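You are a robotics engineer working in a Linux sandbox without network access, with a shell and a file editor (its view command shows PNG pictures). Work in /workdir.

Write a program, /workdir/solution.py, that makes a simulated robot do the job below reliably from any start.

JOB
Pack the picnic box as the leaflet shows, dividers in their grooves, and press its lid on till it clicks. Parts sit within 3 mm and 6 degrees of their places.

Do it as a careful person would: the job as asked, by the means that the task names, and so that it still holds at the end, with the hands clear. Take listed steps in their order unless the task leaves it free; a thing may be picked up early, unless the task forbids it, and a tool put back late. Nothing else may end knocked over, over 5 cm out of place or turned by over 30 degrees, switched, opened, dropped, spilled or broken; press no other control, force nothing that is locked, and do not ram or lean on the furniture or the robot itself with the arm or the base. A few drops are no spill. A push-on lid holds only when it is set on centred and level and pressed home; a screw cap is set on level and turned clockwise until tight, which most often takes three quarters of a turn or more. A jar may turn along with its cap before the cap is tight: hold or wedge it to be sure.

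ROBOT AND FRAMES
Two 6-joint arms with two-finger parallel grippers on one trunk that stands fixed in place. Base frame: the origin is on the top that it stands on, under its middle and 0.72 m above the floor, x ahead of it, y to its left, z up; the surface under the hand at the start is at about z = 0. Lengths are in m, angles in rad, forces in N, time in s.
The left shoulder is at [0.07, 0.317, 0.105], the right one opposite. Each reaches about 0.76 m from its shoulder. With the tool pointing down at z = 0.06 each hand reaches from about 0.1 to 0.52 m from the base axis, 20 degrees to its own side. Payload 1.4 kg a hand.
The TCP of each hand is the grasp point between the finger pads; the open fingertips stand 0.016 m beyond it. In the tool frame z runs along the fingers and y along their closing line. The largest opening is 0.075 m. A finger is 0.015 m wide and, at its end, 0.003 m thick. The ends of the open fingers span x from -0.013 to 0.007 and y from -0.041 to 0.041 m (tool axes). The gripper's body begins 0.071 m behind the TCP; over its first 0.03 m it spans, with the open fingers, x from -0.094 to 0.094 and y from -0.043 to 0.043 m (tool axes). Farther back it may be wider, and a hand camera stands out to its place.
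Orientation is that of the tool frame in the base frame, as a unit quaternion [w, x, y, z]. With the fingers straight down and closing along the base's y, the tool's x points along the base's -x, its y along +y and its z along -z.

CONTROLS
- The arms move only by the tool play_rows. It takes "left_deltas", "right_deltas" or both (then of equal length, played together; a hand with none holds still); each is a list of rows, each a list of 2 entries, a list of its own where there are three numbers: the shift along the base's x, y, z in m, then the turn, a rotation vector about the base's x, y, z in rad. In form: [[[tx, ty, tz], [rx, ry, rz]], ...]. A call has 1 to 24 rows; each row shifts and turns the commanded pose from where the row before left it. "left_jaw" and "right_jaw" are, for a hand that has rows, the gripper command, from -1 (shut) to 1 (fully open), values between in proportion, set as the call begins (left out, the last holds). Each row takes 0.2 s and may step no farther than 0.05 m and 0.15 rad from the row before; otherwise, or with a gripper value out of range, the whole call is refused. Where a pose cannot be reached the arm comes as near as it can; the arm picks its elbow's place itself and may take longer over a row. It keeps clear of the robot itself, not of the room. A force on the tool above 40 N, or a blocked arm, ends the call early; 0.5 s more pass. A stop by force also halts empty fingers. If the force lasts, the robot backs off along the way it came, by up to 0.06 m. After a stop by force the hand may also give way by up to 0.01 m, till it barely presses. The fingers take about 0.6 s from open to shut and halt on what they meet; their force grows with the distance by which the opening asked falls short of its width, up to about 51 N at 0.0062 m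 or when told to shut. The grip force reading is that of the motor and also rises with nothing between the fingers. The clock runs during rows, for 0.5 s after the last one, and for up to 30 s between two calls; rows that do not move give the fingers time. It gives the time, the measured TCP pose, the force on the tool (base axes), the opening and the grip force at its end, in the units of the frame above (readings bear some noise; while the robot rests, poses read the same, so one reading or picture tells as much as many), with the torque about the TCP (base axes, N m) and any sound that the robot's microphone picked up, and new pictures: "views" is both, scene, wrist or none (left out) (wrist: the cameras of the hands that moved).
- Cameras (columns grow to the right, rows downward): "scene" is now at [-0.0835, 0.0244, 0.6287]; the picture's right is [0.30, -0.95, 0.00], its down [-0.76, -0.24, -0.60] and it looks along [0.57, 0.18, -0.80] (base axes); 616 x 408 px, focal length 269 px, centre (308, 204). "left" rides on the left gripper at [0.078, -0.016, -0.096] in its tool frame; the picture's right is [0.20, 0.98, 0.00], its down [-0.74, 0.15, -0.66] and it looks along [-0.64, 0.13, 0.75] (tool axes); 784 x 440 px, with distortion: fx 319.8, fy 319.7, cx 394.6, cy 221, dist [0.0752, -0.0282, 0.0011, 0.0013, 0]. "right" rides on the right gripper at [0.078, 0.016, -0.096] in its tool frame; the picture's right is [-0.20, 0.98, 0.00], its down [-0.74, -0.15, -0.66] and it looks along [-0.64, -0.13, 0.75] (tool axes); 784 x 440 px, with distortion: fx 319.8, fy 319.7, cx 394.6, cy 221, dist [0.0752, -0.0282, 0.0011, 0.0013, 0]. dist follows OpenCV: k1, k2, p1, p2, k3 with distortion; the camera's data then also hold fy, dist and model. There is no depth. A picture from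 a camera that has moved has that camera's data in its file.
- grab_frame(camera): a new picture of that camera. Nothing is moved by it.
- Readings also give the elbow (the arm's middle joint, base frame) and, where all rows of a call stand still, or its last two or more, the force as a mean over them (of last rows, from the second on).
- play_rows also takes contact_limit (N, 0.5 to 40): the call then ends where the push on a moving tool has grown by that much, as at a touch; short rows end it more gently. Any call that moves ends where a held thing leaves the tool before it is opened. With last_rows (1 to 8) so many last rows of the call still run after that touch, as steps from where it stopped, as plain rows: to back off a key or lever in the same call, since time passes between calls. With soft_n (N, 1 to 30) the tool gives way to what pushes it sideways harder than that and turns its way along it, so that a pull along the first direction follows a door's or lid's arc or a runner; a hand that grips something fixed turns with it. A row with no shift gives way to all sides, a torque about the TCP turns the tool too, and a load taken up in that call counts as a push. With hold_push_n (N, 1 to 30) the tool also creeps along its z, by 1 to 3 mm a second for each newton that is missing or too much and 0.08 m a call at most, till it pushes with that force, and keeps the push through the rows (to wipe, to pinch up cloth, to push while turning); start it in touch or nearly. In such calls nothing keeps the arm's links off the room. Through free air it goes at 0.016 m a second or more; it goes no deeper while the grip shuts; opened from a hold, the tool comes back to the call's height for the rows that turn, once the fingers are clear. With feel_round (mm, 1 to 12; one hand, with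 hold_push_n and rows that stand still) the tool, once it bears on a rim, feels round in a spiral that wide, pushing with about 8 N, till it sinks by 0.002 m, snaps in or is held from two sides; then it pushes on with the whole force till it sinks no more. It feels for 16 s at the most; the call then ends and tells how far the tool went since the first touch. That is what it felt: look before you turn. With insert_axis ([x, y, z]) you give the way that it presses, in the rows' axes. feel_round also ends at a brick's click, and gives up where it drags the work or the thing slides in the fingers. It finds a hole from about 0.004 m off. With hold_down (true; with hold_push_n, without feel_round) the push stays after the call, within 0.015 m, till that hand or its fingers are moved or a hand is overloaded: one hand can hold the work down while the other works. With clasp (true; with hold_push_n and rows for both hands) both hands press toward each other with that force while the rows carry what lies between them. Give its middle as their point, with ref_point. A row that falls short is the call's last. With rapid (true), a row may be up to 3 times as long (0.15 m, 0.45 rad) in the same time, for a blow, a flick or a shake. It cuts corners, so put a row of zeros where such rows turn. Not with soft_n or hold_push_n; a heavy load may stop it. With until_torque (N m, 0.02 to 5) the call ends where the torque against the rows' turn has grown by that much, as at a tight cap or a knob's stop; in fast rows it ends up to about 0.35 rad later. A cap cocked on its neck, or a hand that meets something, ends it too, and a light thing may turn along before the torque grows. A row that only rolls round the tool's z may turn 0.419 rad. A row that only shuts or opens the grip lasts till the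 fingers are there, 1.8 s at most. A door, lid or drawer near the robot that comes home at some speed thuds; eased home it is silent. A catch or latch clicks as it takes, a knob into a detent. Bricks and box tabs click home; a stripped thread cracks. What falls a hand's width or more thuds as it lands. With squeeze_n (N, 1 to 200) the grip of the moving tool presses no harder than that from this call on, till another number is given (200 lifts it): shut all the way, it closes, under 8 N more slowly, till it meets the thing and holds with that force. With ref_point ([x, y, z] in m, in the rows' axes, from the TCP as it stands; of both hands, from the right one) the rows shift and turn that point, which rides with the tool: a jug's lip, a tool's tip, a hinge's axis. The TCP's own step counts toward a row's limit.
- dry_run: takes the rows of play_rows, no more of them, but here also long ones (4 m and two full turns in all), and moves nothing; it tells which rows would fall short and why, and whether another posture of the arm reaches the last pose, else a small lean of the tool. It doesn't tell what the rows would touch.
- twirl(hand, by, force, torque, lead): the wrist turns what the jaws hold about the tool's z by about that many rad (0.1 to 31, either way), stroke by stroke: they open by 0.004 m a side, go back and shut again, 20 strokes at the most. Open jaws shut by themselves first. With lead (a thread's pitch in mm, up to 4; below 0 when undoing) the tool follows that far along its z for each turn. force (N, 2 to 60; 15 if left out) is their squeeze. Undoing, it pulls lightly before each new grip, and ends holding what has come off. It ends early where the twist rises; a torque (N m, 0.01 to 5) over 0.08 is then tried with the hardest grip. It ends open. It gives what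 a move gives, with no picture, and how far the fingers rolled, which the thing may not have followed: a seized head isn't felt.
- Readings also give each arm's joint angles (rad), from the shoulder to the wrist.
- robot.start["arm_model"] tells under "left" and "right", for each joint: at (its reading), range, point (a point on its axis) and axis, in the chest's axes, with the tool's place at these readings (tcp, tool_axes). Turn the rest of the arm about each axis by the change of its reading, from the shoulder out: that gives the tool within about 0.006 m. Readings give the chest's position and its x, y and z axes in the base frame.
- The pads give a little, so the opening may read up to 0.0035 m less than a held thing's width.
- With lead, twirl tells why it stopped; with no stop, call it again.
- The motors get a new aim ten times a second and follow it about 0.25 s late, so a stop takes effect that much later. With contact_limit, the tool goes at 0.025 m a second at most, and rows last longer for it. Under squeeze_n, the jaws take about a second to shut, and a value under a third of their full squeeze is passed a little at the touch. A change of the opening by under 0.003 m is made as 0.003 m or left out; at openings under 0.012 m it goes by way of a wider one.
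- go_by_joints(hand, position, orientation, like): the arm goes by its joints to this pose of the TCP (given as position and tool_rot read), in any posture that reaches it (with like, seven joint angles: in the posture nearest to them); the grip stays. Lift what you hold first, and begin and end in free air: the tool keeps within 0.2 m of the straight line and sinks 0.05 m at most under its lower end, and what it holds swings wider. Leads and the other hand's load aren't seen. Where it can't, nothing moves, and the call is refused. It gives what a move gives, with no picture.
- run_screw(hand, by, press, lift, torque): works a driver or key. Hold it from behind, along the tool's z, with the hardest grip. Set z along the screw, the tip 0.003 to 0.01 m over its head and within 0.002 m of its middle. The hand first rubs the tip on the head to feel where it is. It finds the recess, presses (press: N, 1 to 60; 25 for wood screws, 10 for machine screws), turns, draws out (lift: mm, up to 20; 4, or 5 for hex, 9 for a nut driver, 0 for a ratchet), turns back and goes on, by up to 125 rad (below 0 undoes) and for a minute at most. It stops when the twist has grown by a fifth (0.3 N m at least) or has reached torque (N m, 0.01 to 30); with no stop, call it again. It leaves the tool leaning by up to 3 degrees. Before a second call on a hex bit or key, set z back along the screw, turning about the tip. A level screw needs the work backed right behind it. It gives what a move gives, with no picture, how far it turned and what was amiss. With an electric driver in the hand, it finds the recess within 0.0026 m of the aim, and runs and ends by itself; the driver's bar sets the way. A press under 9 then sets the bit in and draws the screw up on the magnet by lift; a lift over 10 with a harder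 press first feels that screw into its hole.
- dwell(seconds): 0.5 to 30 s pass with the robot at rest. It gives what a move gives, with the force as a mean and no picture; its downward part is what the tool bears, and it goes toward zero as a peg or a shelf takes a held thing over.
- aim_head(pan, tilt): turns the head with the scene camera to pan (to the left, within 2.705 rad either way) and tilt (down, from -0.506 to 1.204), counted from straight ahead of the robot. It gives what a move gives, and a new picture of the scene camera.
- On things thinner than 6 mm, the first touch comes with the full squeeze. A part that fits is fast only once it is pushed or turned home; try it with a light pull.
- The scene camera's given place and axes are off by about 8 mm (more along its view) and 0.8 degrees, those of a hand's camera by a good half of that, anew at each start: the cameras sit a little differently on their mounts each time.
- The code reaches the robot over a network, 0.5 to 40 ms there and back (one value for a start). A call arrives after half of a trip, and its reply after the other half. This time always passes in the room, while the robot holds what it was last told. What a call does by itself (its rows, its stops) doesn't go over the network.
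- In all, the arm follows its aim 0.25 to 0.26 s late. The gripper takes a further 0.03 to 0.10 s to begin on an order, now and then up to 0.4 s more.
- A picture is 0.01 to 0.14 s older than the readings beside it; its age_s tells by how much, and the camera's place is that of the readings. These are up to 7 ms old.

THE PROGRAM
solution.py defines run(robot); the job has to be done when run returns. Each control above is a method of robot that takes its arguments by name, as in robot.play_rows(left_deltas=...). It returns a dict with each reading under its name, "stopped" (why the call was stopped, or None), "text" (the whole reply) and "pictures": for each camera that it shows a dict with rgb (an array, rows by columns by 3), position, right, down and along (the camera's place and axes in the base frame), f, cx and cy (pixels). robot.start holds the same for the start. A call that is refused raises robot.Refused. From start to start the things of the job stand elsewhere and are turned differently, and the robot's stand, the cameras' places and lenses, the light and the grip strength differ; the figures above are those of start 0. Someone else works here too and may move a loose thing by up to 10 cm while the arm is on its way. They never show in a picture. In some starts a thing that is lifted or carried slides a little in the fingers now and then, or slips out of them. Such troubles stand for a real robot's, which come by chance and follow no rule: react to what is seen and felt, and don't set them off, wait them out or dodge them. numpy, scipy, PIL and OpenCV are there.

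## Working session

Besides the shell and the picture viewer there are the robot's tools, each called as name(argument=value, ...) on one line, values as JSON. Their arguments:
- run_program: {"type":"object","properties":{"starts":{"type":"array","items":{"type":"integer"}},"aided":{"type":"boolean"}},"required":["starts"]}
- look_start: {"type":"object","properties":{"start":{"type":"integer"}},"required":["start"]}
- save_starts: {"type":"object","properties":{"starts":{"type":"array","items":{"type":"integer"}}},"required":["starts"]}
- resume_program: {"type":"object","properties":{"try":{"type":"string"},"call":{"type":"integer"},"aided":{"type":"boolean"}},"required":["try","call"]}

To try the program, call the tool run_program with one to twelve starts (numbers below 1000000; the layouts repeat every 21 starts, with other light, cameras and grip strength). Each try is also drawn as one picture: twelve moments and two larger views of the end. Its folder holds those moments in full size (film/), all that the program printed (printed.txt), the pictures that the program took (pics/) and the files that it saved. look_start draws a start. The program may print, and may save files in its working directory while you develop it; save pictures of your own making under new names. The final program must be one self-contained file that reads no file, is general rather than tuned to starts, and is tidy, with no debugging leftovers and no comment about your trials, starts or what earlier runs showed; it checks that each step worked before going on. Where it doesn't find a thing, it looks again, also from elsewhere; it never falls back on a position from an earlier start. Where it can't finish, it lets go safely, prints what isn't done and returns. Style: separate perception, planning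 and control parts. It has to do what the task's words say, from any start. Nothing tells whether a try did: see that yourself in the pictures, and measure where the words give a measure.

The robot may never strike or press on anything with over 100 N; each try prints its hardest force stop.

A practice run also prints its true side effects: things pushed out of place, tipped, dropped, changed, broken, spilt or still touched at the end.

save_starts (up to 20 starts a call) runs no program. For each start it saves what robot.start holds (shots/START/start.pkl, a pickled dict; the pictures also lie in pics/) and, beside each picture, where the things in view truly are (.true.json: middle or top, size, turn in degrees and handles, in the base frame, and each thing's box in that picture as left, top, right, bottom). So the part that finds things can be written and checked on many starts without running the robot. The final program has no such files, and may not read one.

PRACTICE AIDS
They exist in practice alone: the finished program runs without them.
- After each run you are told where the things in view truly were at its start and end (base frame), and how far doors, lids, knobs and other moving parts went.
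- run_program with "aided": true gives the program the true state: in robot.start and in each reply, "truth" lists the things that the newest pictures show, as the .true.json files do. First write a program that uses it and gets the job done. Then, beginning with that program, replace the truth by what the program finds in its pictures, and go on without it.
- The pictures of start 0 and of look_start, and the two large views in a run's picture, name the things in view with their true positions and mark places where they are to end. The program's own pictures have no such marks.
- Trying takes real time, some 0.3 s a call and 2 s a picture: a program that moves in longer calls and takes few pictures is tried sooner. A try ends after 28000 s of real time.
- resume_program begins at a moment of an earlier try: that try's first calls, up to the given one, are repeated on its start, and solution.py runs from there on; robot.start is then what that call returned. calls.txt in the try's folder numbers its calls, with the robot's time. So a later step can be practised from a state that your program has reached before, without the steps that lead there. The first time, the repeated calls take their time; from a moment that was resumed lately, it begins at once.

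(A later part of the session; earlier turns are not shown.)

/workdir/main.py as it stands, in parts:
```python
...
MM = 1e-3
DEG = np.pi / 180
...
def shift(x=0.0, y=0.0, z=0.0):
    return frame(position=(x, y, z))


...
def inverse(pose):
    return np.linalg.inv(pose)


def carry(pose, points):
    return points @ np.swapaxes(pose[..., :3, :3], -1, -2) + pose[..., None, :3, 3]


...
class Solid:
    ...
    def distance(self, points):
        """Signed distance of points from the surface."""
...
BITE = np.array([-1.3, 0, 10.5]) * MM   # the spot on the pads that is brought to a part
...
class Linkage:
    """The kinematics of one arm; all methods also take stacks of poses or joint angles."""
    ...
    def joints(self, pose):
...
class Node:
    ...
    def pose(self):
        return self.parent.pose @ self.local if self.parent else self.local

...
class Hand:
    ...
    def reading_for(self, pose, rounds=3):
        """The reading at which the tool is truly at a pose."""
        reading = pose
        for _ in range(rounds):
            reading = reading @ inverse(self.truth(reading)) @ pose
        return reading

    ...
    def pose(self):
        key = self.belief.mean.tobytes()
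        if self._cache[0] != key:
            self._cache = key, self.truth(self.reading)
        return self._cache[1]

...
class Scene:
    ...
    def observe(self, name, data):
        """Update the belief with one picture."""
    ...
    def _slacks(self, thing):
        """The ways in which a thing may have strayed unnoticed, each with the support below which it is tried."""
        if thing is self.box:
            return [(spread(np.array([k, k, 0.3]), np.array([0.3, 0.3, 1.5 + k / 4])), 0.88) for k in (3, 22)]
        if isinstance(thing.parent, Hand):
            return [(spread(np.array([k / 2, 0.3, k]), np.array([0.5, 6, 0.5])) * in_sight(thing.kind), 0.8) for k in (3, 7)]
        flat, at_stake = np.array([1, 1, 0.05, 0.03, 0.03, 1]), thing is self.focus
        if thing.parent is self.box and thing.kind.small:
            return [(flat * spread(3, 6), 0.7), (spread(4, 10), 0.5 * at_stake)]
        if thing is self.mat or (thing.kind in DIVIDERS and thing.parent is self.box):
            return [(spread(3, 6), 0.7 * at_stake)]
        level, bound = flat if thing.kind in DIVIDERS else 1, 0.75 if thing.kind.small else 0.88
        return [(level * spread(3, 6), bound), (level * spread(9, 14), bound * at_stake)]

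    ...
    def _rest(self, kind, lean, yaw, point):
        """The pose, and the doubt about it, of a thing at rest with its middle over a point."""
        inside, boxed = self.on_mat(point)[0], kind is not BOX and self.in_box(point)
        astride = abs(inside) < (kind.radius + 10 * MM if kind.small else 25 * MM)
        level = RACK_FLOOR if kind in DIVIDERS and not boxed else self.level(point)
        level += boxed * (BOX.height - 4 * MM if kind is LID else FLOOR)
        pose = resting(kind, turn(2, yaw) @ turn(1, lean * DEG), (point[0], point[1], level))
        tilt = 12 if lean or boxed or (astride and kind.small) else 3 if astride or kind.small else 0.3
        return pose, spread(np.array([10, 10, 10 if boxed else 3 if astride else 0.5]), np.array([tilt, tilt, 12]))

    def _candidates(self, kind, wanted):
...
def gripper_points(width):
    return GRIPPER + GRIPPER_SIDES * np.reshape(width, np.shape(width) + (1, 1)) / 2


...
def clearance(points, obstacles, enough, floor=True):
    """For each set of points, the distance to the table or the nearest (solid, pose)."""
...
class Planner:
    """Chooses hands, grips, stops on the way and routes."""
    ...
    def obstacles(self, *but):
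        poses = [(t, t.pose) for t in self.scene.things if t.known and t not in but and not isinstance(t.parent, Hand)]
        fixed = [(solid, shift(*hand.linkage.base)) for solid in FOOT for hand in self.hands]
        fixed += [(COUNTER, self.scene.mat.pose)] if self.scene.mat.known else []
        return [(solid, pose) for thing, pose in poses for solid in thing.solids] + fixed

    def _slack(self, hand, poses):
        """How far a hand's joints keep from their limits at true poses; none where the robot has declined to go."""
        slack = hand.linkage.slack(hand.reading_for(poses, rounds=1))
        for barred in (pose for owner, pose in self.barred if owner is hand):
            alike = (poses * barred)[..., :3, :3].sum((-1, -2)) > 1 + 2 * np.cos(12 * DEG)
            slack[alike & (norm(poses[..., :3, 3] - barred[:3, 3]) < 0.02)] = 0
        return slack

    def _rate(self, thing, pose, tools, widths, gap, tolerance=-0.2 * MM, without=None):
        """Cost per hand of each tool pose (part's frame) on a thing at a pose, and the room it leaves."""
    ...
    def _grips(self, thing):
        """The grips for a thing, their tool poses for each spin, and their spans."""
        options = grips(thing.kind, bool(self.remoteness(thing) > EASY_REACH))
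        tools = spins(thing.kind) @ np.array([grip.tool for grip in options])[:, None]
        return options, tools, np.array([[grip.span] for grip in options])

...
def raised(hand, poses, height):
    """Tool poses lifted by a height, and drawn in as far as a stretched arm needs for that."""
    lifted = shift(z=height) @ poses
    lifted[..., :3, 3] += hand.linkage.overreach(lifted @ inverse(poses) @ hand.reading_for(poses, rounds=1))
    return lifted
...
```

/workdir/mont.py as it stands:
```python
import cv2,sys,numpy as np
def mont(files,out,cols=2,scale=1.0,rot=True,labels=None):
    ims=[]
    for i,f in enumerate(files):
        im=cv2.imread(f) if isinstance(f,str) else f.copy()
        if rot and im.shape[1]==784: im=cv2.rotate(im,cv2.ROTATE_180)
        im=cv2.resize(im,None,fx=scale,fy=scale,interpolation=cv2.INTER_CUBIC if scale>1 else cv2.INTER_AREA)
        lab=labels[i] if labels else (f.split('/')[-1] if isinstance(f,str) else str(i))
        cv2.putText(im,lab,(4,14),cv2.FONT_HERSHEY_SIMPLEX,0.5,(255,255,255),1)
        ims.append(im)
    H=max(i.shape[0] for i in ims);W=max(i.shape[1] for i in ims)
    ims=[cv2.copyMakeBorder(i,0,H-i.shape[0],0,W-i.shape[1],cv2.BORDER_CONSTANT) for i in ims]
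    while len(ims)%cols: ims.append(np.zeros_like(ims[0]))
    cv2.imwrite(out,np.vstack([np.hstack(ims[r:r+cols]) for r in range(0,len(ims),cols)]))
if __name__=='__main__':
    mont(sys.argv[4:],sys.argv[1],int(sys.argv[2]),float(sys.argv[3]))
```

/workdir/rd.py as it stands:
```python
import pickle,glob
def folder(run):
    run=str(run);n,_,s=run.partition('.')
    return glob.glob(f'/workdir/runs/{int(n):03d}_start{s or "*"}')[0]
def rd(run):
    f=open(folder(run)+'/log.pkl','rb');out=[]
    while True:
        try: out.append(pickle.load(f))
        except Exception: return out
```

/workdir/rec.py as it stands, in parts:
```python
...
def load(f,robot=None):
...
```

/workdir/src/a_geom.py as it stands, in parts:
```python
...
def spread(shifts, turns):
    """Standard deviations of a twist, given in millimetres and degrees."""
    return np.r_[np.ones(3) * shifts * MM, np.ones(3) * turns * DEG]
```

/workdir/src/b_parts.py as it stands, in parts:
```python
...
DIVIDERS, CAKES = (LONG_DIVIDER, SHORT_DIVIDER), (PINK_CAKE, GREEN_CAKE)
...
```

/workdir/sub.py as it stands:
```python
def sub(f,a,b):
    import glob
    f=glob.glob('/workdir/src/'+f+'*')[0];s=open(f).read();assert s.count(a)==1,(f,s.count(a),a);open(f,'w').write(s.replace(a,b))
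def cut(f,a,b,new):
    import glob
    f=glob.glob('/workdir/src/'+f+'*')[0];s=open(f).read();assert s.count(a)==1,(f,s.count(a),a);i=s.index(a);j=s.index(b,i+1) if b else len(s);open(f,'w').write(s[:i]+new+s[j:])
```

```bash
cd /workdir && awk '$1>=6 && $1<=125' runs/042_start150/dev.txt | grep -v "slide\|travel" | cut -c1-190; cat tr.py
```

```text
   6   17.7    49   look left 0.8s fingers 0.98/172 | mat 0.97/126 | box 0.96/147 | lid 0.88/116 | roll found 1.64 1.00/73 | red cup found 1. 0.81/98
   6   17.7    49 REVIEW 
   6   17.7    49 ===  long divider
  10   24.8    64   look left 1.4s fingers 0.96/172 | mat 0.83/163 | box 0.89/138 | long divider fou 0.97/99 | short divider fo 0.97/62 | omelette found 1 0.71/28 | bottle found 1.7 0.99/74
  10   24.8    64 pick long divider left [0.6 6.1] [305.8  25.2  25.6] tilt 10 True
  13   30.0    74   look left 0.6s mat 1.00/123 | long divider 1.00/90 | bottle 0.97/76 | omelette found 1 1.00/71 | omelette found 1 0.83/36
  16   32.6    81   look left 0.5s mat 1.00/128 | long divider 0.99/136 | omelette 0.82/38 | omelette 1.00/79 | bottle 0.98/81
  16   32.6    81    miss [ 1.3 -0.1  2.2 -3.6 -2.5  0.9]
  18   35.0    86   look left 0.3s mat 1.00/132 | long divider 0.99/158 | omelette 0.73/30 | omelette 0.99/88 | bottle 0.99/86
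  18   35.0    86    miss [ 0.1 -0.2 -1.  -3.4  0.4 -0.9]
  19   36.5    88  holds 2.2 2.8 [52.2]
  20   38.7    93 STOP stopped in row 7 (left hand): the held thing left the tool; the commanded pose is now the measured one [('stopped in row 7 (left hand)', 'the held thing left the tool;
  20   38.7    93 SETBACK stopped in row 7 (left hand): the held thing left the tool; the commanded pose is now the measured one
  20   38.7    93 ===  long divider
  21   39.9    96  holds 0.0 2.8 [34.4]
  22   39.9    99   look left 0.8s mat 1.00/123 | long divider 0.45/104 | omelette 0.84/43 | omelette 1.00/68 | bottle 1.00/74 | pink cake found  0.86/21
  24   42.8   104   look scene 0.3s short divider 0.81/21 | roll 1.00/26 | roll 1.00/24 | roll 0.95/59 | green cake 0.97/40 | trunk 0.62/32 | long divider fou 1.00/21
  27   47.0   113   look left 1.4s fingers 0.96/187 | mat 0.96/124 | box 0.78/120 | omelette 0.74/42 | bottle 0.99/73 | long divider fou 0.81/84 | short divider fo 0.95/59
  31   55.1   126   look right 0.7s fingers 0.96/161 | mat 0.90/125 | box 0.97/37 | omelette 1.00/46 | omelette 1.00/59 | bottle 0.95/74
  31   55.1   126 pick long divider left [0.6 6.6] [309.6  12.8  26. ] tilt 10 True
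  35   64.5   141   look left 0.5s mat 0.99/120 | long divider 0.30/125 | omelette 0.77/39 | omelette 0.99/77 | bottle 0.99/78
  35   64.5   141 SETBACK the long divider is not where it was
  35   64.5   141 ===  long divider
  36   66.1   145   look scene 0.3s short divider 0.95/21 | roll 1.00/26 | roll 1.00/25 | roll 0.97/60 | green cake 1.00/40 | trunk 0.66/32 | long divider fou 1.00/21
  39   70.3   153   look left 1.1s fingers 0.94/173 | mat 0.98/123 | box 0.80/117 | omelette 0.73/22 | bottle 0.99/73 | long divider fou 0.83/87 | short divider fo 0.93/59
  43   78.0   165   look right 0.7s fingers 0.96/162 | mat 0.99/116 | box 0.98/60 | omelette 1.00/49 | omelette 1.00/57 | bottle 0.94/67
  43   78.0   165 pick long divider left [0.6 6.7] [309.7  13.1  26.1] tilt 10 True
  47   87.3   179   look left 0.5s mat 0.99/119 | WIDE | long divider 0.98/82 | omelette 0.78/36 | omelette 1.00/77 | bottle 0.96/78
  50   89.9   186   look left 0.6s mat 0.99/127 | long divider 0.99/140 | omelette 0.74/38 | omelette 0.99/82 | bottle 0.98/82
  50   89.9   186    miss [-7.2 -8.9  0.7 -3.6 -2.7  0.8]
  52   92.2   191   look left 0.4s mat 1.00/123 | long divider 0.99/128 | omelette 0.76/46 | omelette 0.99/88 | bottle 0.96/85
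  52   92.2   191    miss [-0.8 -0.3 -0.2  2.8  0.6 -1.8]
  54   94.5   199   look left 0.9s mat 0.99/128 | long divider 0.86/161 | omelette 0.74/39 | omelette 1.00/102 | bottle 0.97/92
  54   94.5   199    miss [ 1.3  0.5  1.  -1.6 -1.7 -0. ]
  55   96.3   202  holds 2.2 2.8 [52.3]
  57   98.3   207 bring room 10.0
  59  103.3   223   look left 0.5s mat 0.98/169 | box 0.97/146 | long divider 0.82/108 | roll 0.99/116 | WIDE | blue cup 0.97/38
  61  106.2   233   look left 0.7s mat 0.96/167 | box 0.97/171 | long divider 0.86/108 | roll 0.99/85 | blue cup 0.70/20 | red cup 0.71/48
  61  106.2   233    miss [ 2.6  0.4 -1.1  2.9 -1.5 -2.7]
  63  108.4   242   look left 0.5s mat 0.98/167 | box 0.97/173 | long divider 0.86/108 | roll 0.99/83 | blue cup 0.75/20 | red cup 0.75/48
  63  108.4   242    miss [ 2.   0.1 -0.7  0.7 -7.7 -3.6]
  65  110.5   250   look left 0.4s mat 0.98/167 | box 0.97/172 | long divider 0.87/108 | roll 1.00/81 | blue cup 0.76/21 | red cup 0.70/47
  65  110.5   250    miss [ 1.1  0.9 -0.8  2.1 -6.3 -1.3]
  67  113.1   258  holds 2.2 2.8 [52.0]
  68  113.1   261   look left 1.1s mat 0.99/150 | box 0.98/172 | long divider 0.19/108 | roll 1.00/61 | blue cup 1.00/15 | red cup 0.51/45
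  68  113.1   261    seated [ 1.1  0.3 -1.3 16.4  1.9 -1.3] [-0.3  0.   4.1]
  70  116.1   268 bring room 5.425779406413857
  72  117.7   275   look left 0.9s mat 0.96/139 | box 0.95/150 | WIDE | WIDE | long divider 0.88/124 | roll 1.00/86 | red cup 0.72/61 | lid 0.72/82
  74  120.8   285   look left 0.7s mat 0.98/141 | box 0.93/170 | long divider 0.91/124 | roll 1.00/80 | red cup 0.72/39 | lid 0.77/93
  74  120.8   285    miss [-0.4  0.8 -2.3 -5.9 -7.8 -0.6]
  76  123.0   293   look left 0.5s mat 0.97/140 | box 0.92/169 | long divider 0.94/125 | roll 0.97/76 | red cup 0.72/32 | lid 0.74/100
  76  123.0   293    miss [-0.4 -0.8 -1.4 -8.8 -7.1 -0.8]
  78  125.1   302   look left 0.8s mat 0.98/138 | box 0.96/168 | long divider 0.96/126 | roll 0.99/73 | red cup 0.84/25 | lid 0.82/91
  78  125.1   302    miss [-0.5  0.7 -0.7 -6.1 -4.7  1. ]
  80  127.7   310   look left 0.6s mat 0.99/139 | box 0.99/164 | long divider 0.94/126 | roll 1.00/65 | lid 0.83/93
  80  127.7   310    miss [ 0.1 -0.3 -0.6 -3.7 -3.1 -0.2]
  82  132.4   327   look left 0.8s mat 0.99/139 | box 0.89/161 | long divider 0.96/126 | roll 1.00/78 | red cup 0.82/34 | lid 0.82/90
  82  132.4   327    home [-0.8 21.8] [ 1.5  1.  21.8 -0.2  2.3 -0.1]
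  84  134.8   334   look left 0.5s mat 1.00/140 | box 0.99/162 | long divider 0.94/126 | roll 0.95/78 | red cup 0.86/37 | lid 0.92/75
  84  134.8   334    miss [ 0.5  0.2  0.4 -0.6 -4.4 -0.4]
  86  139.1   346   look left 0.5s mat 0.99/141 | box 0.99/160 | long divider 0.96/127 | roll 1.00/69 | red cup 0.84/19 | lid 0.90/61
  86  139.1   346    in [ 0.2 14.8] [-0.   0.8 14.8 -0.   0.5  0.2] [ 1.8 -0.2  3.5]
  88  141.3   356   look left 0.6s mat 0.99/137 | box 0.98/156 | long divider 0.93/127 | roll 0.95/62 | lid 0.92/59
  88  141.3   356    in [ 0.6 13. ] [-0.4  1.4 13.   0.9  0.6 -0.3] [-1.1  0.8 26.5]
  88  141.3   356 SETBACK it has not found its second groove
  88  141.3   356 ===  long divider
  89  143.1   360  holds 2.2 2.8 [51.7]
  91  145.1   365 bring room 1.109112378755668
  93  146.7   372   look left 0.7s mat 0.98/177 | box 0.99/148 | long divider 0.73/128 | roll 0.99/105 | blue cup 1.00/30
  95  149.8   383   look left 0.6s mat 1.00/152 | box 0.99/174 | long divider 0.89/128 | roll 0.98/63 | red cup 0.49/47
  95  149.8   383    miss [-0.3 -0.4 -1.2 -1.3 -0.4  1.5]
  97  152.6   390  holds 2.2 2.8 [51.7]
  98  152.6   393   look left 0.7s mat 1.00/145 | box 0.97/170 | WIDE | long divider 0.72/148 | roll 1.00/46 | WIDE | red cup 0.80/51
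  98  152.6   393    seated [  2.7  -0.1 -14.1  -7.1  19.2  62.9] [ 0.3 -0.1  9.7]
 100  155.3   400 bring room 2.129618583244619
 102  156.8   411   look left 1.3s mat 0.96/135 | box 0.94/159 | WIDE | long divider 0.71/147 | roll 0.99/88 | red cup 0.70/66 | lid 0.73/111
 104  160.3   421   look left 0.7s mat 0.98/135 | box 0.98/163 | long divider 0.74/148 | roll 1.00/64 | lid 0.77/102
 104  160.3   421    miss [ 0.2  0.7  0.4 -1.7 -0.8  1.6]
 106  162.8   429   look left 1.1s mat 0.99/139 | box 0.99/158 | long divider 0.72/148 | roll 0.98/55 | lid 0.79/98
 106  162.8   429    miss [-1.1  0.4 -0.6 -2.   1.7  1.1]
 108  165.4   438   look left 0.9s mat 0.99/140 | box 0.98/158 | long divider 0.68/149 | roll 0.98/59 | lid 0.80/100
 108  165.4   438    miss [ 0.1 -0.2 -0.4 -0.9 -2.5 -3.9]
 110  170.5   453   look left 1.0s mat 0.99/139 | box 1.00/158 | long divider 0.72/149 | roll 1.00/71 | lid 0.82/94
 110  170.5   453    home [-1.5 21.4] [ 2.2 -0.2 21.4  0.   2.2 -0. ]
 112  173.1   460   look left 0.8s mat 0.98/139 | box 0.99/158 | long divider 0.74/148 | roll 1.00/70 | lid 0.90/81
 112  173.1   460    miss [-0.1 -0.6 -0.9 -3.9  0.5  1.2]
 114  175.5   467   look left 0.8s mat 0.98/139 | box 0.99/159 | long divider 0.72/148 | roll 1.00/70 | lid 0.95/79
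 114  175.5   467    miss [ 0.3  0.3 -0.7  0.2 -0.3  3.7]
 116  180.1   479   look left 0.8s mat 0.99/139 | box 0.99/157 | long divider 0.74/148 | roll 0.97/63 | lid 0.90/61
 116  180.1   479    in [-0.3 15.2] [ 0.5 -0.3 15.2  0.1  0.8 -0.1] [-1.9  0.  -0.1]
 118  182.7   488   look left 1.0s mat 1.00/141 | box 0.99/153 | long divider 0.72/149 | roll 1.00/58 | lid 0.92/53
 118  182.7   488    in [-0.2  7.6] [ 0.3 -0.4  7.6  0.5  0.2 -0.1] [-1.3  0.3 15.9]
 124  192.4   506   look left 0.9s fingers 0.97/174 | mat 0.98/125 | box 0.83/151 | WIDE | long divider 0.90/124 | blue cup 0.77/31 | lid 0.87/149 | short divider fo 0.73/22
 124  192.4   506 DONE long divider 4.50 [ 2.9  8.7  1.2 -4.3 -9.   2.1]
 124  192.4   506 ===  long divider
 124  192.4   506 pick long divider left [0.7 5.1] [419.5 222.6  28.4] tilt 12 True
"""tr.py run name [first last]: truth of things over a run"""
import sys;from rd import rd
last=None;a=[int(x) for x in sys.argv[3:]]+[0,9999][len(sys.argv)-3:]
for n,name,kw,r in rd(sys.argv[1]):
    if name!='event' and 'truth' in r and a[0]<=n<=a[1]:
        s=['%s %s y%d t%d z%s'%(t['name'][:12],[round(x*1e3) for x in t['centre']],t.get('yaw',0),t.get('tilt',0),[round(x*1e3) for x in t.get('foot_top_z',[])]) for t in r['truth'] if any(k in t['name'] for k in sys.argv[2].split(',')) and 'centre' in t]
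        if s and s!=last: print(n,*s,sep=' | ');last=s
```

```bash
cd /workdir && python3 tr.py 42.150 "long div,picnic box" 0 130 | cut -c1-200; sed -n 1,40p replay.py; python3 rv.py 42.150 0.62 784 440 54 59 68 86
```

```text
0 | long divider [297, 21, 26] y-135 t0 z[9, 43]
2 | long divider [297, 21, 26] y-135 t0 z[9, 43] | picnic box [395, 239, 19] y-135 t0 z[6, 32]
20 | long divider [298, 18, 35] y-135 t2 z[18, 52] | picnic box [395, 239, 19] y-135 t0 z[6, 32]
21 | long divider [299, 17, 35] y-135 t0 z[18, 52] | picnic box [395, 239, 19] y-135 t0 z[6, 32]
55 | long divider [299, 17, 36] y-134 t0 z[19, 53] | picnic box [395, 239, 19] y-135 t0 z[6, 32]
56 | long divider [299, 15, 92] y-135 t0 z[75, 109] | picnic box [395, 239, 19] y-135 t0 z[6, 32]
58 | long divider [362, 250, 93] y23 t0 z[75, 110] | picnic box [395, 239, 19] y-135 t0 z[6, 32]
60 | long divider [360, 248, 50] y24 t1 z[32, 67] | picnic box [395, 239, 19] y-135 t0 z[6, 32]
62 | long divider [361, 248, 49] y24 t1 z[32, 66] | picnic box [395, 239, 19] y-135 t0 z[6, 32]
64 | long divider [362, 247, 49] y23 t1 z[32, 66] | picnic box [395, 239, 19] y-135 t0 z[6, 32]
66 | long divider [363, 247, 38] y23 t8 z[10, 67] | picnic box [395, 239, 19] y-135 t0 z[6, 32]
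69 | long divider [365, 248, 94] y23 t8 z[65, 123] | picnic box [395, 239, 19] y-135 t0 z[6, 32]
71 | long divider [399, 215, 96] y45 t7 z[68, 125] | picnic box [395, 239, 19] y-135 t0 z[6, 32]
73 | long divider [404, 220, 62] y48 t5 z[37, 87] | picnic box [395, 239, 19] y-135 t0 z[6, 32]
75 | long divider [404, 222, 60] y48 t5 z[35, 84] | picnic box [395, 239, 19] y-135 t0 z[6, 32]
77 | long divider [404, 221, 58] y48 t5 z[33, 83] | picnic box [395, 239, 19] y-135 t0 z[6, 32]
79 | long divider [404, 222, 48] y48 t5 z[24, 73] | picnic box [395, 239, 19] y-135 t0 z[6, 32]
81 | long divider [397, 214, 47] y47 t5 z[23, 72] | picnic box [395, 239, 19] y-135 t0 z[6, 32]
83 | long divider [396, 215, 47] y48 t6 z[21, 72] | picnic box [395, 239, 19] y-135 t0 z[6, 32]
85 | long divider [398, 215, 40] y48 t7 z[13, 68] | picnic box [395, 239, 19] y-135 t0 z[6, 32]
87 | long divider [399, 215, 38] y47 t8 z[9, 68] | picnic box [395, 239, 19] y-135 t0 z[6, 32]
89 | long divider [399, 215, 38] y47 t8 z[9, 67] | picnic box [395, 239, 19] y-135 t0 z[6, 32]
90 | long divider [398, 214, 80] y47 t8 z[51, 109] | picnic box [395, 239, 19] y-135 t0 z[6, 32]
91 | long divider [399, 214, 80] y47 t8 z[51, 109] | picnic box [395, 239, 19] y-135 t0 z[6, 32]
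92 | long divider [364, 249, 82] y26 t8 z[52, 112] | picnic box [395, 239, 19] y-135 t0 z[6, 32]
94 | long divider [365, 251, 40] y26 t8 z[10, 70] | picnic box [395, 239, 19] y-135 t0 z[6, 32]
96 | long divider [365, 251, 38] y26 t7 z[10, 67] | picnic box [395, 239, 19] y-135 t0 z[6, 32]
99 | long divider [366, 250, 94] y26 t7 z[66, 122] | picnic box [395, 239, 19] y-135 t0 z[6, 32]
101 | long divider [401, 217, 96] y49 t8 z[68, 125] | picnic box [395, 239, 19] y-135 t0 z[6, 32]
103 | long divider [407, 221, 61] y49 t5 z[36, 87] | picnic box [395, 239, 19] y-135 t0 z[6, 32]
105 | long divider [408, 222, 53] y49 t5 z[28, 78] | picnic box [395, 239, 19] y-135 t0 z[6, 32]
107 | long divider [407, 222, 53] y49 t5 z[27, 78] | picnic box [395, 239, 19] y-135 t0 z[6, 32]
109 | long divider [400, 215, 52] y49 t5 z[27, 77] | picnic box [395, 239, 19] y-135 t0 z[6, 32]
111 | long divider [401, 216, 53] y49 t6 z[27, 79] | picnic box [395, 239, 19] y-135 t0 z[6, 32]
113 | long divider [400, 215, 53] y48 t6 z[27, 79] | picnic box [395, 239, 19] y-135 t0 z[6, 32]
115 | long divider [401, 216, 46] y49 t7 z[18, 73] | picnic box [395, 239, 19] y-135 t0 z[6, 32]
117 | long divider [401, 216, 38] y49 t8 z[10, 67] | picnic box [395, 239, 19] y-135 t0 z[6, 32]
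119 | long divider [401, 216, 38] y49 t8 z[9, 67] | picnic box [395, 239, 19] y-135 t0 z[6, 32]
120 | long divider [401, 216, 39] y49 t8 z[10, 67] | picnic box [395, 239, 19] y-135 t0 z[6, 32]
"""replay.py run [first last] : rerun the perception over a run's log, from the checkpoint before first"""
import sys,glob,time,pickle,rec
import main as M
from main import *
from rd import rd,folder
NAME={'roll':'seaweed rice roll','blue cup':'fluted cup','red cup':'fluted cup','pink cake':'rice cake','green cake':'rice cake','omelette':'omelette slice','bottle':'sauce bottle','lid':'snap lid','box':'picnic box'}
def replay(run,last=9999,first=0):
    d=folder(run);L=rd(run);sc=None
    cp=max([int(f[-8:-4]) for f in glob.glob(d+'/snap/cp*.pkl') if int(f[-8:-4])<=first],default=0)
    def look(n):
        for f in glob.glob(f'{d}/snap/{n:04d}?.pkl'):
            yield rec.load(f)
    if cp: sc=rec.load(f'{d}/snap/cp{cp:04d}.pkl').scene
    for n,name,kw,r in L:
        if n>last: return
        if cp and n<=cp: continue
        if name=='event':
            getattr(sc,kw)(*[sc.things[v] if k=='T' else sc.hands[v] if k=='H' else v for k,v in r]);continue
        if name=='start':
            s=int(d.split('start')[-1]);old,nm,data,tr=next(look(0));st=dict(r);st['pictures']={}
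            for h in HANDS:
                P=old.hands[h].reading@old.hands[h].camera.base;st['pictures'][h]=dict(right=P[:3,0],down=P[:3,1],along=P[:3,2],position=P[:3,3])
            sc=Scene(st)
        elif name not in('grab_frame','dry_run'): sc.read(r)
        for old,nm,data,truth in look(n):
            for kd in(ROLL,OMELETTE):
                I=[i for i,t in enumerate(sc.things) if t.kind is kd];A=[sc.things[i] for i in I];B=[old.things[i] for i in I]
                def dist(a,b): return (norm(a.middle-b.middle).clip(max=.1) if a.known and b.known else .05*(a.known!=b.known))+(isinstance(a.parent,Hand)!=isinstance(b.parent,Hand))
                for i,a in zip(I,min(itertools.permutations(A),key=lambda p:sum(dist(a,b) for a,b in zip(p,B)))): sc.things[i]=a
            for a,b in zip(sc.things,old.things):
                if b.known and b.sure and not b.parent and a.kind.small and not a.parent and not(a.known and norm(a.middle-b.middle)<.02): a.put(b.pose,spread(3,4));a.sure=True;a.seen,a.missed=sc.count,-1
            sc.focus=None if old.focus is None else sc.things[old.things.index(old.focus)]
            sc.parts[:]=[sc.things[old.things.index(t)] for t in old.parts]
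            for a,b in zip(sc.things,old.things):
                if b.packed and not a.packed and a.kind in DIVIDERS: sc.settle(a,Planner(sc).place(a))
                a.packed=b.packed
            t=time.time();sc.observe(nm,data);sc.dt=time.time()-t;yield n,nm,sc,truth
def short(k): return k if k=='WIDE' else ''.join(w[0] for w in k.split()[:2]).upper()+'*'*('found' in k) if ' ' in k.split(' found')[0] else k.split()[0][:3]+'*'*('found' in k)
def inbox(sc,t,truth):
    """estimated and true middle in the box frame, mm"""
```

View /workdir/v/a.png

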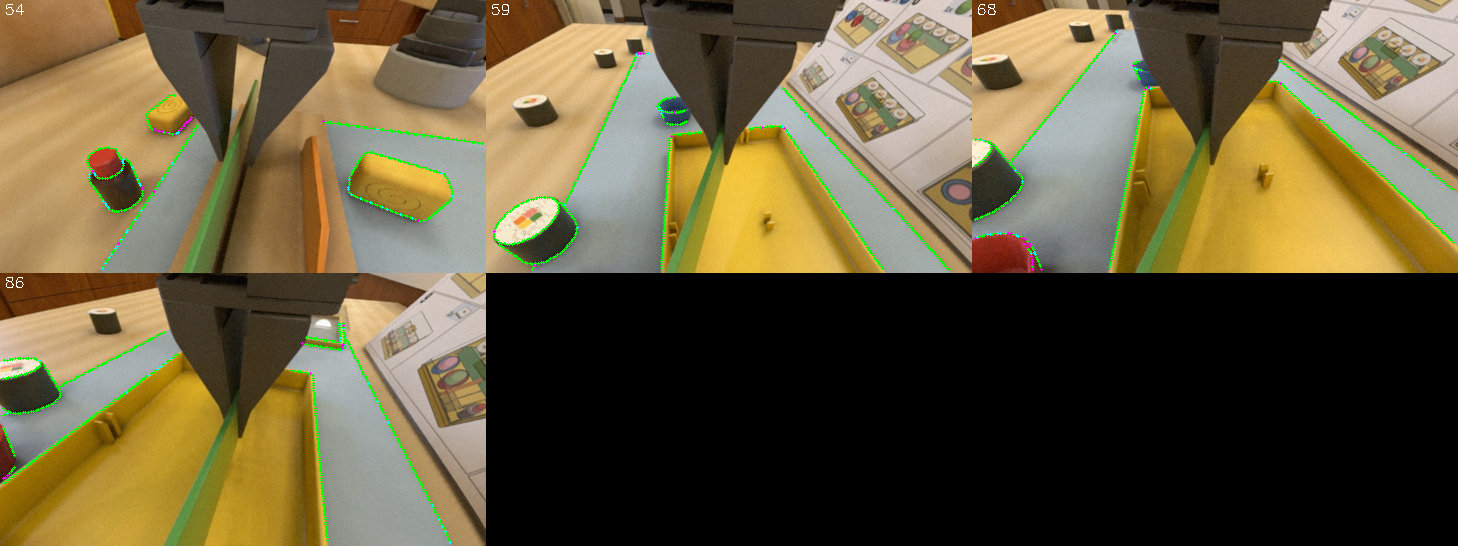

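```bash
cd /workdir && cat > e.py <<'EOF'
from sub import *
sub('d','''        tilt = 12 if lean or boxed or (astride and kind.small) else 3 if astride or kind.small else 0.3
        return pose, spread(np.array([10, 10, 10 if boxed else 3 if astride else 0.5]), np.array([tilt, tilt, 12]))
''','''        dropped = kind in DIVIDERS and any(part.handled for part in self.parts if part.kind is kind)
        tilt = 12 if lean or boxed or (astride and kind.small) else 3 if astride or dropped or kind.small else 0.3
        return pose, spread(np.array([10, 10, 10 if boxed or dropped else 3 if astride else 0.5]), np.array([tilt, tilt, 12]))
''')
sub('d','flat if thing.kind in DIVIDERS else 1, 0.75','flat if thing.kind in DIVIDERS and not thing.handled else 1, 0.75')
EOF
python3 e.py; python3 build.py; sed -n 40,70p replay.py | cut -c1-260; timeout 200 python3 replay.py 42.150 20 59 | cut -c1-220; python3 rv.py 42.160 0.8 784 440 302 315 327 322; grep -n "FOOT\|LIMBS\|TRUNK" src/b_parts.py src/a_geom.py | cut -c1-220
```

```text
    """estimated and true middle in the box frame, mm"""
    b=[x for x in truth or [] if x['name']=='picnic box']
    if not b or not t.known: return None
    B=shift(*b[0]['centre'][:2],.006)@turn(2,b[0]['yaw']*DEG);e=carry(inverse(sc.box.pose),t.middle[None])[0]
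    c=[(carry(inverse(B),np.array([x['centre']]))[0],x) for x in truth if x['name']==NAME.get(t.kind.name,t.kind.name)]
    if not c: return None
    p,x=min(c,key=lambda q:norm(q[0]-e));return e*1e3,p*1e3,x
def fmt(v): return '('+' '.join('%.1f'%x for x in v)+')'
if __name__=='__main__':
    a=[int(x) for x in sys.argv[2:]]+[0,9999][len(sys.argv)-2:]
    for n,nm,sc,truth in replay(sys.argv[1],a[1],a[0]):
        if n>=a[0]:
            t=sc.focus;q=t and t is not sc.box and inbox(sc,t,truth)
            ex=f" {'H' if isinstance(t.parent,Hand) else 'B' if t.parent else 'T'} err{fmt(q[0]-q[1])} true{fmt(q[1])} t{np.arccos(min(1,abs(t.pose[2,2])))/DEG:.0f}/{q[2]['tilt']}" if q else ''
            print(n,nm[0]+ex,' '.join(f'{short(k)}{m.support*100:.0f}' if m else k for k,m in sc.fits if (m or k=='WIDE') and k!='mat'),flush=True)
22 l H err(-0.9 -1.2 49.1) true(224.9 89.1 29.0) t0/0 LD45 ome84 ome100 bot100 PC*86
24 s T err(-0.2 0.2 -8.4) true(224.9 89.1 29.0) t1/0 SD81 rol100 rol100 rol95 GC98 tru62 LD*100
27 l T err(-0.8 0.6 -1.7) true(224.9 89.1 29.0) t0/0 fin96 box79 ome79 bot99 LD*97 SD*97
31 r T err(-0.6 0.1 -1.3) true(224.9 89.1 29.0) t0/0 fin96 box97 LD98 ome100 ome100 bot95
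35 l T err(-0.7 0.1 -1.3) true(224.9 89.1 29.0) t0/0 LD98 ome74 ome99 bot100
36 s T err(-1.1 1.1 -9.0) true(224.9 89.1 29.0) t0/0 SD90 rol100 rol100 rol97 GC100 tru69 LD*100
39 l T err(-1.0 0.7 -1.7) true(224.9 89.1 29.0) t0/0 fin94 box83 ome68 bot100 LD*96 SD*95
43 r T err(-0.7 0.2 -1.3) true(224.9 89.1 29.0) t0/0 fin96 box98 LD100 ome100 ome100 bot94
47 l T err(-0.7 0.1 -1.3) true(224.9 89.1 29.0) t0/0 LD94 ome75 ome100 bot97
50 l T err(-0.7 0.1 -1.1) true(224.9 89.1 29.0) t0/0 LD98 ome71 ome100 bot98
52 l T err(-0.7 0.1 -1.1) true(224.9 89.1 29.0) t0/0 LD98 WIDE ome87 ome99 bot96
54 l T err(-0.7 0.1 -1.0) true(224.9 89.1 29.0) t0/0 LD98 ome69 ome99 bot98
59 l H err(-2.0 0.6 -0.6) true(15.6 -31.1 87.0) t0/0 box98 LD95 rol99 WIDE BC97
src/b_parts.py:173:TRUNK = Kind("trunk", [block("mat", 50, 50, 0, 45, 50), block("plain", 35, 35, 45, 60, 8), block("clear", 42, 42, 45, 90, 42),
src/b_parts.py:175:FOOT = [block("clear", 64, 64, 0, 150, 64), block("clear", 45, 105, 0, 15)]
src/b_parts.py:193:LIMBS = [(1, block("plain", 33, 33, -50, 200, 33)), (1, block("plain", 50, 50, 170, 310, 50)),       # (link, piece)
```

View /workdir/v/a.png

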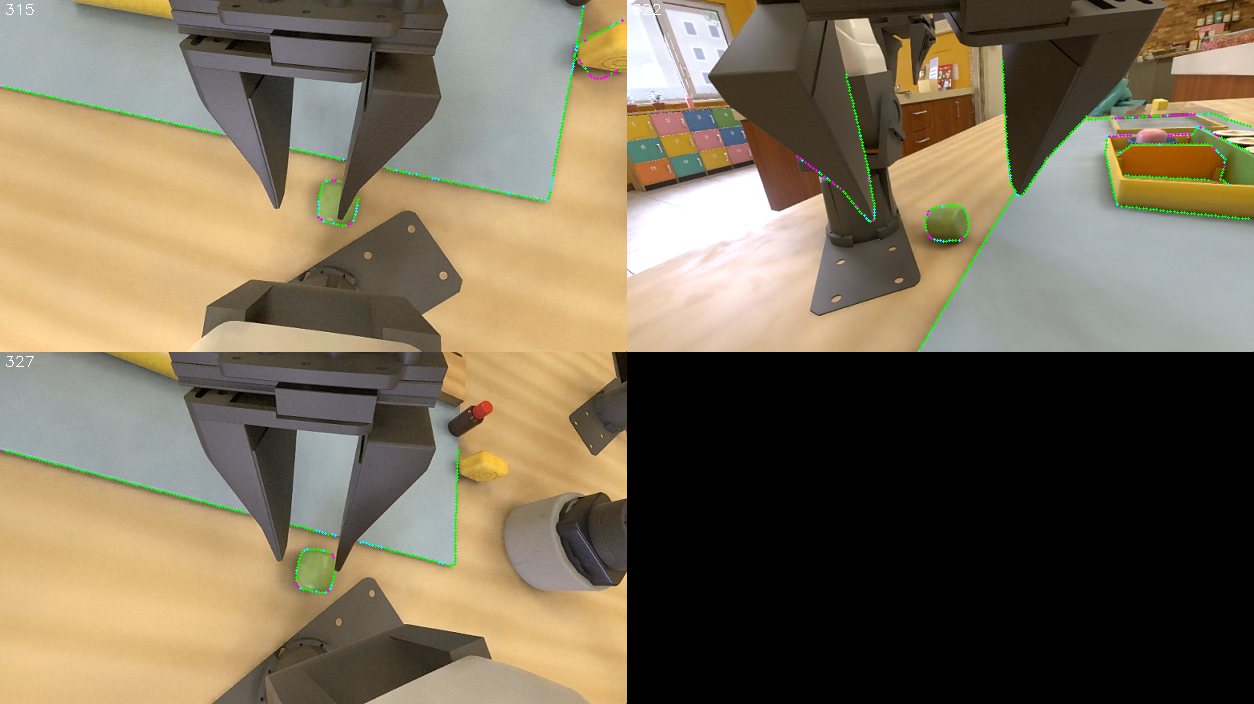

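```bash
cd /workdir && cat > a.py <<'EOF'
import rec,glob
from main import *
from rd import rd
np.set_printoptions(linewidth=200,suppress=True,precision=1)
for n in (315,327,330):
    sc,nm,data,truth=rec.load(f'runs/042_start160/snap/{n:04d}l.pkl')
    sc.observe(nm,data)
    P=Planner(sc);t=[t for t in sc.parts if t.kind.name=='green cake'][0]
    print(n,t.middle*1e3,t.pose[:3,2]*100,t.reversal,[ (x['centre'],x['yaw'],x['tilt']) for x in truth if 'cake' in x['name']], sc.hands['left'].foot*1e3)
    options,tools,spans=P._grips(t)
    cost,room=P._rate(t,t.pose,tools,spans,3.5*MM)
    h=sc.hands['left'];poses=t.pose@tools
    sl=np.minimum(P._slack(h,poses),P._slack(h,raised(h,poses,0.045))+.03)
    rm=clearance(carry(poses,gripper_points(spans+7*MM+0*sl)),P.obstacles(t),10*MM)
    idx=np.argwhere((rm>-6*MM)&(sl>-0.05))
    rows=[]
    for i,j in idx:
        p=poses[i,j];rows.append((min(sl[i,j]-.04,rm[i,j]*10),i,j,sl[i,j],rm[i,j]*1e3,cost[0,i,j],np.arccos(-p[2,2])/DEG,p[:3,0]*100,h.linkage.joints(h.reading_for(p))))
    for r in sorted(rows,key=lambda r:-r[0])[:7]: print('  ',r[1],r[2],'slack %.2f room %.1f cost %.1f tilt %.0f'%r[3:7],r[7],np.round(r[8],2).tolist())
print(Linkage.LOW.tolist(),Linkage.HIGH.tolist())
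EOF
python3 a.py; grep -n "def slack" -A14 src/a_geom.py; grep -h "BARRED left" runs/042_start160/dev.txt | cut -c1-170 | head -12
```

```text
315 [126.1 251.3  11.6] [-73.   67.3 -12.3] -0.44616256626895945 [([0.421, 0.304, 0.03], 28.0, 0), ([0.128, 0.247, 0.014], 43.0, 99)] [ 57.6 304.   -0.4]
   75 0 slack 0.14 room -1.2 cost 1000.0 tilt 38 [-60.9  50.2  61.3] [-0.75, 0.28, 2.31, 1.23, 0.07, 0.04]
   75 1 slack 0.13 room -1.9 cost 1000.0 tilt 38 [-52.6  59.3  61. ] [-0.68, 0.29, 2.3, 1.24, -0.01, -0.14]
   76 3 slack 0.14 room -3.0 cost 1000.0 tilt 37 [-47.1  78.2  40.9] [-0.47, 0.2, 2.35, 1.23, -0.2, -0.53]
   75 35 slack 0.13 room -5.4 cost 1000.0 tilt 40 [-69.   41.1  59.5] [-0.82, 0.3, 2.3, 1.24, 0.14, 0.22]
   77 4 slack 0.13 room -5.6 cost 1000.0 tilt 39 [-52.2  82.3  22.6] [-0.29, 0.15, 2.39, 1.23, -0.32, -0.75]
   76 33 slack 0.13 room -5.9 cost 1000.0 tilt 42 [-85.6  35.8  37.4] [-1.03, 0.23, 2.35, 1.24, 0.33, 0.6]
327 [125.4 252.6  17. ] [-72.8  67.7 -10.7] -0.5506242867347277 [([0.421, 0.304, 0.03], 28.0, 0), ([0.128, 0.247, 0.014], 43.0, 99), ([0.556, -0.433, 0.176], -45.0, 0)] [ 57.7 304.1  -0.5]
   75 18 slack 0.11 room 0.2 cost 3.0 tilt 39 [-60.6  49.2  62.5] [-0.75, 0.28, 2.3, 1.26, 0.07, 0.05]
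   75 19 slack 0.11 room -0.0 cost 1000.0 tilt 39 [-52.2  58.2  62.4] [-0.68, 0.28, 2.29, 1.27, -0.01, -0.13]
   77 22 slack 0.10 room -0.1 cost 1000.0 tilt 39 [-51.9  81.9  24.4] [-0.3, 0.14, 2.38, 1.26, -0.32, -0.74]
   76 21 slack 0.11 room -1.0 cost 1000.0 tilt 37 [-46.7  77.5  42.6] [-0.48, 0.2, 2.34, 1.26, -0.19, -0.51]
   76 20 slack 0.14 room -1.6 cost 1000.0 tilt 32 [-53.4  70.9  46.1] [-0.56, 0.13, 2.36, 1.22, -0.11, -0.33]
   77 23 slack 0.05 room -2.2 cost 1000.0 tilt 48 [-47.7  85.7  19.6] [-0.23, 0.27, 2.33, 1.32, -0.38, -0.91]
   77 14 slack 0.09 room -2.4 cost 1000.0 tilt 46 [-88.4  42.   20.4] [-1.21, 0.2, 2.38, 1.27, 0.44, 0.83]
330 [125.5 251.9  15.3] [-73.   67.5 -10.6] -0.8704204843781052 [([0.421, 0.304, 0.03], 28.0, 0), ([0.128, 0.247, 0.014], 43.0, 99)] [ 57.8 304.3  -0.3]
   75 18 slack 0.12 room -0.9 cost 1000.0 tilt 39 [-60.   49.7  62.7] [-0.75, 0.29, 2.3, 1.25, 0.06, 0.04]
   77 22 slack 0.11 room -2.0 cost 1000.0 tilt 40 [-51.7  82.1  24.2] [-0.3, 0.16, 2.38, 1.25, -0.32, -0.75]
   76 21 slack 0.12 room -2.5 cost 1000.0 tilt 38 [-46.4  77.8  42.3] [-0.47, 0.21, 2.34, 1.25, -0.2, -0.52]
   75 19 slack 0.12 room -2.6 cost 1000.0 tilt 39 [-51.6  58.7  62.4] [-0.68, 0.3, 2.29, 1.26, -0.01, -0.14]
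   76 20 slack 0.15 room -3.3 cost 1000.0 tilt 33 [-53.   71.3  46. ] [-0.56, 0.14, 2.36, 1.21, -0.12, -0.34]
   77 14 slack 0.10 room -3.5 cost 1000.0 tilt 46 [-88.3  42.1  20.9] [-1.21, 0.21, 2.38, 1.26, 0.44, 0.82]
   75 17 slack 0.11 room -3.7 cost 1000.0 tilt 41 [-68.2  40.6  60.9] [-0.82, 0.3, 2.29, 1.26, 0.14, 0.22]
[-2.5, -1.535, 0.45, -1.535, -1.535, -2.059] [2.5, 2.059, 3.054, 1.535, 1.535, 2.059]
 304  397.4  1020 BARRED left hand would fall short: row 8 (row 8: the arm would meet the robot's body; short by 0.018 m and 0.087 rad; no clear posture re
 318  438.9  1094 BARRED left hand would fall short: row 7, 8 (row 7: the arm would meet the robot's body; short by 0.016 m and 0.14 rad; no clear posture 
 334  488.9  1217 BARRED left hand would fall short: row 7, 8 (row 7: the arm would meet the robot's body; short by 0.013 m and 0.105 rad; no clear posture
 341  519.5  1259 BARRED left hand would fall short: row 9 (row 9: the arm would meet the robot's body; short by 0.014 m and 0.0 rad; no clear posture reac
 342  519.5  1262 BARRED left hand would fall short: row 7, 8 (row 7: the arm would meet the robot's body; short by 0.01 m and 0.087 rad; no clear posture 
 349  548.1  1315 BARRED left hand would fall short: row 7, 8 (row 7: the arm would meet the robot's body; short by 0.011 m and 0.087 rad; no clear posture
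 361  588.7  1403 BARRED left hand would fall short: row 7, 8 (row 7: the arm would meet the robot's body; short by 0.015 m and 0.122 rad; no clear posture
 368  610.8  1441 BARRED left hand would fall short: row 9 (row 9: the arm would meet the robot's body; short by 0.004 m and 0.0 rad; no clear posture reac
 369  610.8  1444 BARRED left hand would fall short: row 7, 8 (row 7: the arm would meet the robot's body; short by 0.009 m and 0.07 rad; no clear posture 
 377  639.4  1495 BARRED left hand would fall short: row 7, 8 (row 7: the arm would meet the robot's body; short by 0.009 m and 0.07 rad; no clear posture 
```

```bash
cd /workdir && grep -n "^def cake\|CAKES\|BITE =" -A3 src/b_parts.py | cut -c1-220 | head -40; sed -n 60,100p rec.py | cut -c1-220; cat > a.py <<'EOF'
import rec,glob
from main import *
np.set_printoptions(linewidth=200,suppress=True,precision=1)
sc,nm,data,truth=rec.load(f'runs/042_start160/snap/0330l.pkl')
sc.observe(nm,data)
P=Planner(sc);t=[t for t in sc.parts if t.kind.name=='green cake'][0]
options,tools,spans=P._grips(t);h=sc.hands['left']
for i,j in ((75,18),(77,22),(76,21),(76,20),(74,18)):
    p=t.pose@tools[i,j];G=gripper_points(spans[i,0]+7*MM);pts=carry(p,G)
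    print(i,j,'bite',(tools[i,j]@shift(*BITE))[:3,3]*1e3,'floor %.1f'%(pts[:,2].min()*1e3),'slack %.2f'%P._slack(h,p[None])[0])
    for s,q in P.obstacles(t):
        d=s.distance(carry(inverse(q),pts))
        if d.min()<8*MM: print('    ',s.paint,s.high*1e3,'%.1f'%(d.min()*1e3),G[d.argmin()]*1e3,pts[d.argmin()]*1e3)
EOF
python3 a.py
```

```text
139:def cake(name, paint):
140-    profile = [(0, 12.5), (1, 13.4), (5, 14.3), (12, 14.9), (20, 14.6), (24.9, 14), (27.8, 12.6), (29.75, 10.2), (30.75, 4)]
141-    return Kind(name, [lathe(paint, profile)], True, (90,), (17, 22, 24, 25.5))
142-
--
179:DIVIDERS, CAKES = (LONG_DIVIDER, SHORT_DIVIDER), (PINK_CAKE, GREEN_CAKE)
180-RACK_FLOOR = 9 * MM
181-AROUND_MAT = np.mgrid[-0.45:0.46:0.03, -0.3:0.19:0.03, 0.02:0.03].reshape(3, -1).T     # where parts are looked for
182-
--
197:BITE = np.array([-1.3, 0, 10.5]) * MM   # the spot on the pads that is brought to a part
198-FINGERTIP = np.array([-3.2, 0, 15.8]) * MM
199-
200-
                finally: rec.depth-=1
            return g
        if hasattr(M.Scene,nm): setattr(M.Scene,nm,wrap(nm,getattr(M.Scene,nm)))
    def checkpoint(pk,thing):
        log('=== ',thing.kind.name);save(pk,f'snap/cp{rec.n:04d}.pkl')
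    M.checkpoint=checkpoint
    return log
def start_no():
    import re
    for p in [os.getcwd()]+list(os.environ.values()):
        m=re.search(r'start(\d+)',p)
        if m: return int(m[1])
def run(robot,resume=None,only=None,limit=9,calls=900):
    rec=Rec(robot,int(resume[-8:-4]) if resume else 0);rec.limit=limit;rec.calls=calls;log=install(rec)
    try:
        if resume:
            pk=load(resume,rec);pk.finish()
        elif only is not None:
            pk=M.Packer(rec);pk.reviewed=True;pk.reviews=9;M.Packer.review=lambda s: s.locate(s.scene.box)
            for t in pk.scene.parts: t.packed=not any(k in t.kind.name for k in only)
            pk.run()
        else: M.run(rec)
    except Abort: print('ABORT')
    finally: log('end')
75 18 bite [ 0.  0. 17.] floor 6.5 slack 0.28
     mat [400. 150.   6.] 0.6 [-94. -62. -58.] [167.8 129.8   6.5]
     clear [ 64.  64. 150.] 7.1 [  5.7 -18.3  15.8] [105.5 245.4  14.3]
     clear [ 45. 105.  15.] -0.9 [  5.7 -21.2  15.8] [103.5 243.3  14.1]
77 22 bite [ 0.  0. 17.] floor -2.0 slack 0.29
     mat [400. 150.   6.] 2.8 [-94.  62. -58.] [251.3 221.9   8.7]
     clear [ 64.  64. 150.] 5.7 [ 86. -27. -89.] [124.6 326.1 128.7]
76 21 bite [ 0.  0. 17.] floor 0.7 slack 0.29
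     mat [400. 150.   6.] -2.5 [-94.  62. -58.] [248.9 215.    2.4]
     clear [ 64.  64. 150.] 3.2 [ 86. -27. -89.] [127.1 297.5 142.6]
     clear [ 45. 105.  15.] 5.6 [ -3.2 -21.2  15.8] [108.3 238.6  19.5]
76 20 bite [ 0.  0. 17.] floor 3.8 slack 0.32
     mat [400. 150.   6.] 6.7 [-94.  62. -58.] [250.5 218.3  12.6]
     clear [ 64.  64. 150.] -3.3 [ 86. -27. -89.] [111.1 280.8 146.7]
     clear [ 45. 105.  15.] 2.7 [ -0.2 -21.2  15.8] [106.7 240.1  17.1]
74 18 bite [ 0.  0. 17.] floor -9.5 slack 0.22
     mat [400. 150.   6.] -2.9 [-94. -62. -76.] [176.3 122.3   2.8]
     clear [ 64.  64. 150.] 7.2 [  5.7 -18.3  15.8] [105.5 245.3  15.5]
     clear [ 45. 105.  15.] 0.1 [  2.7 -21.2  15.8] [105.1 241.9  13.2]
```

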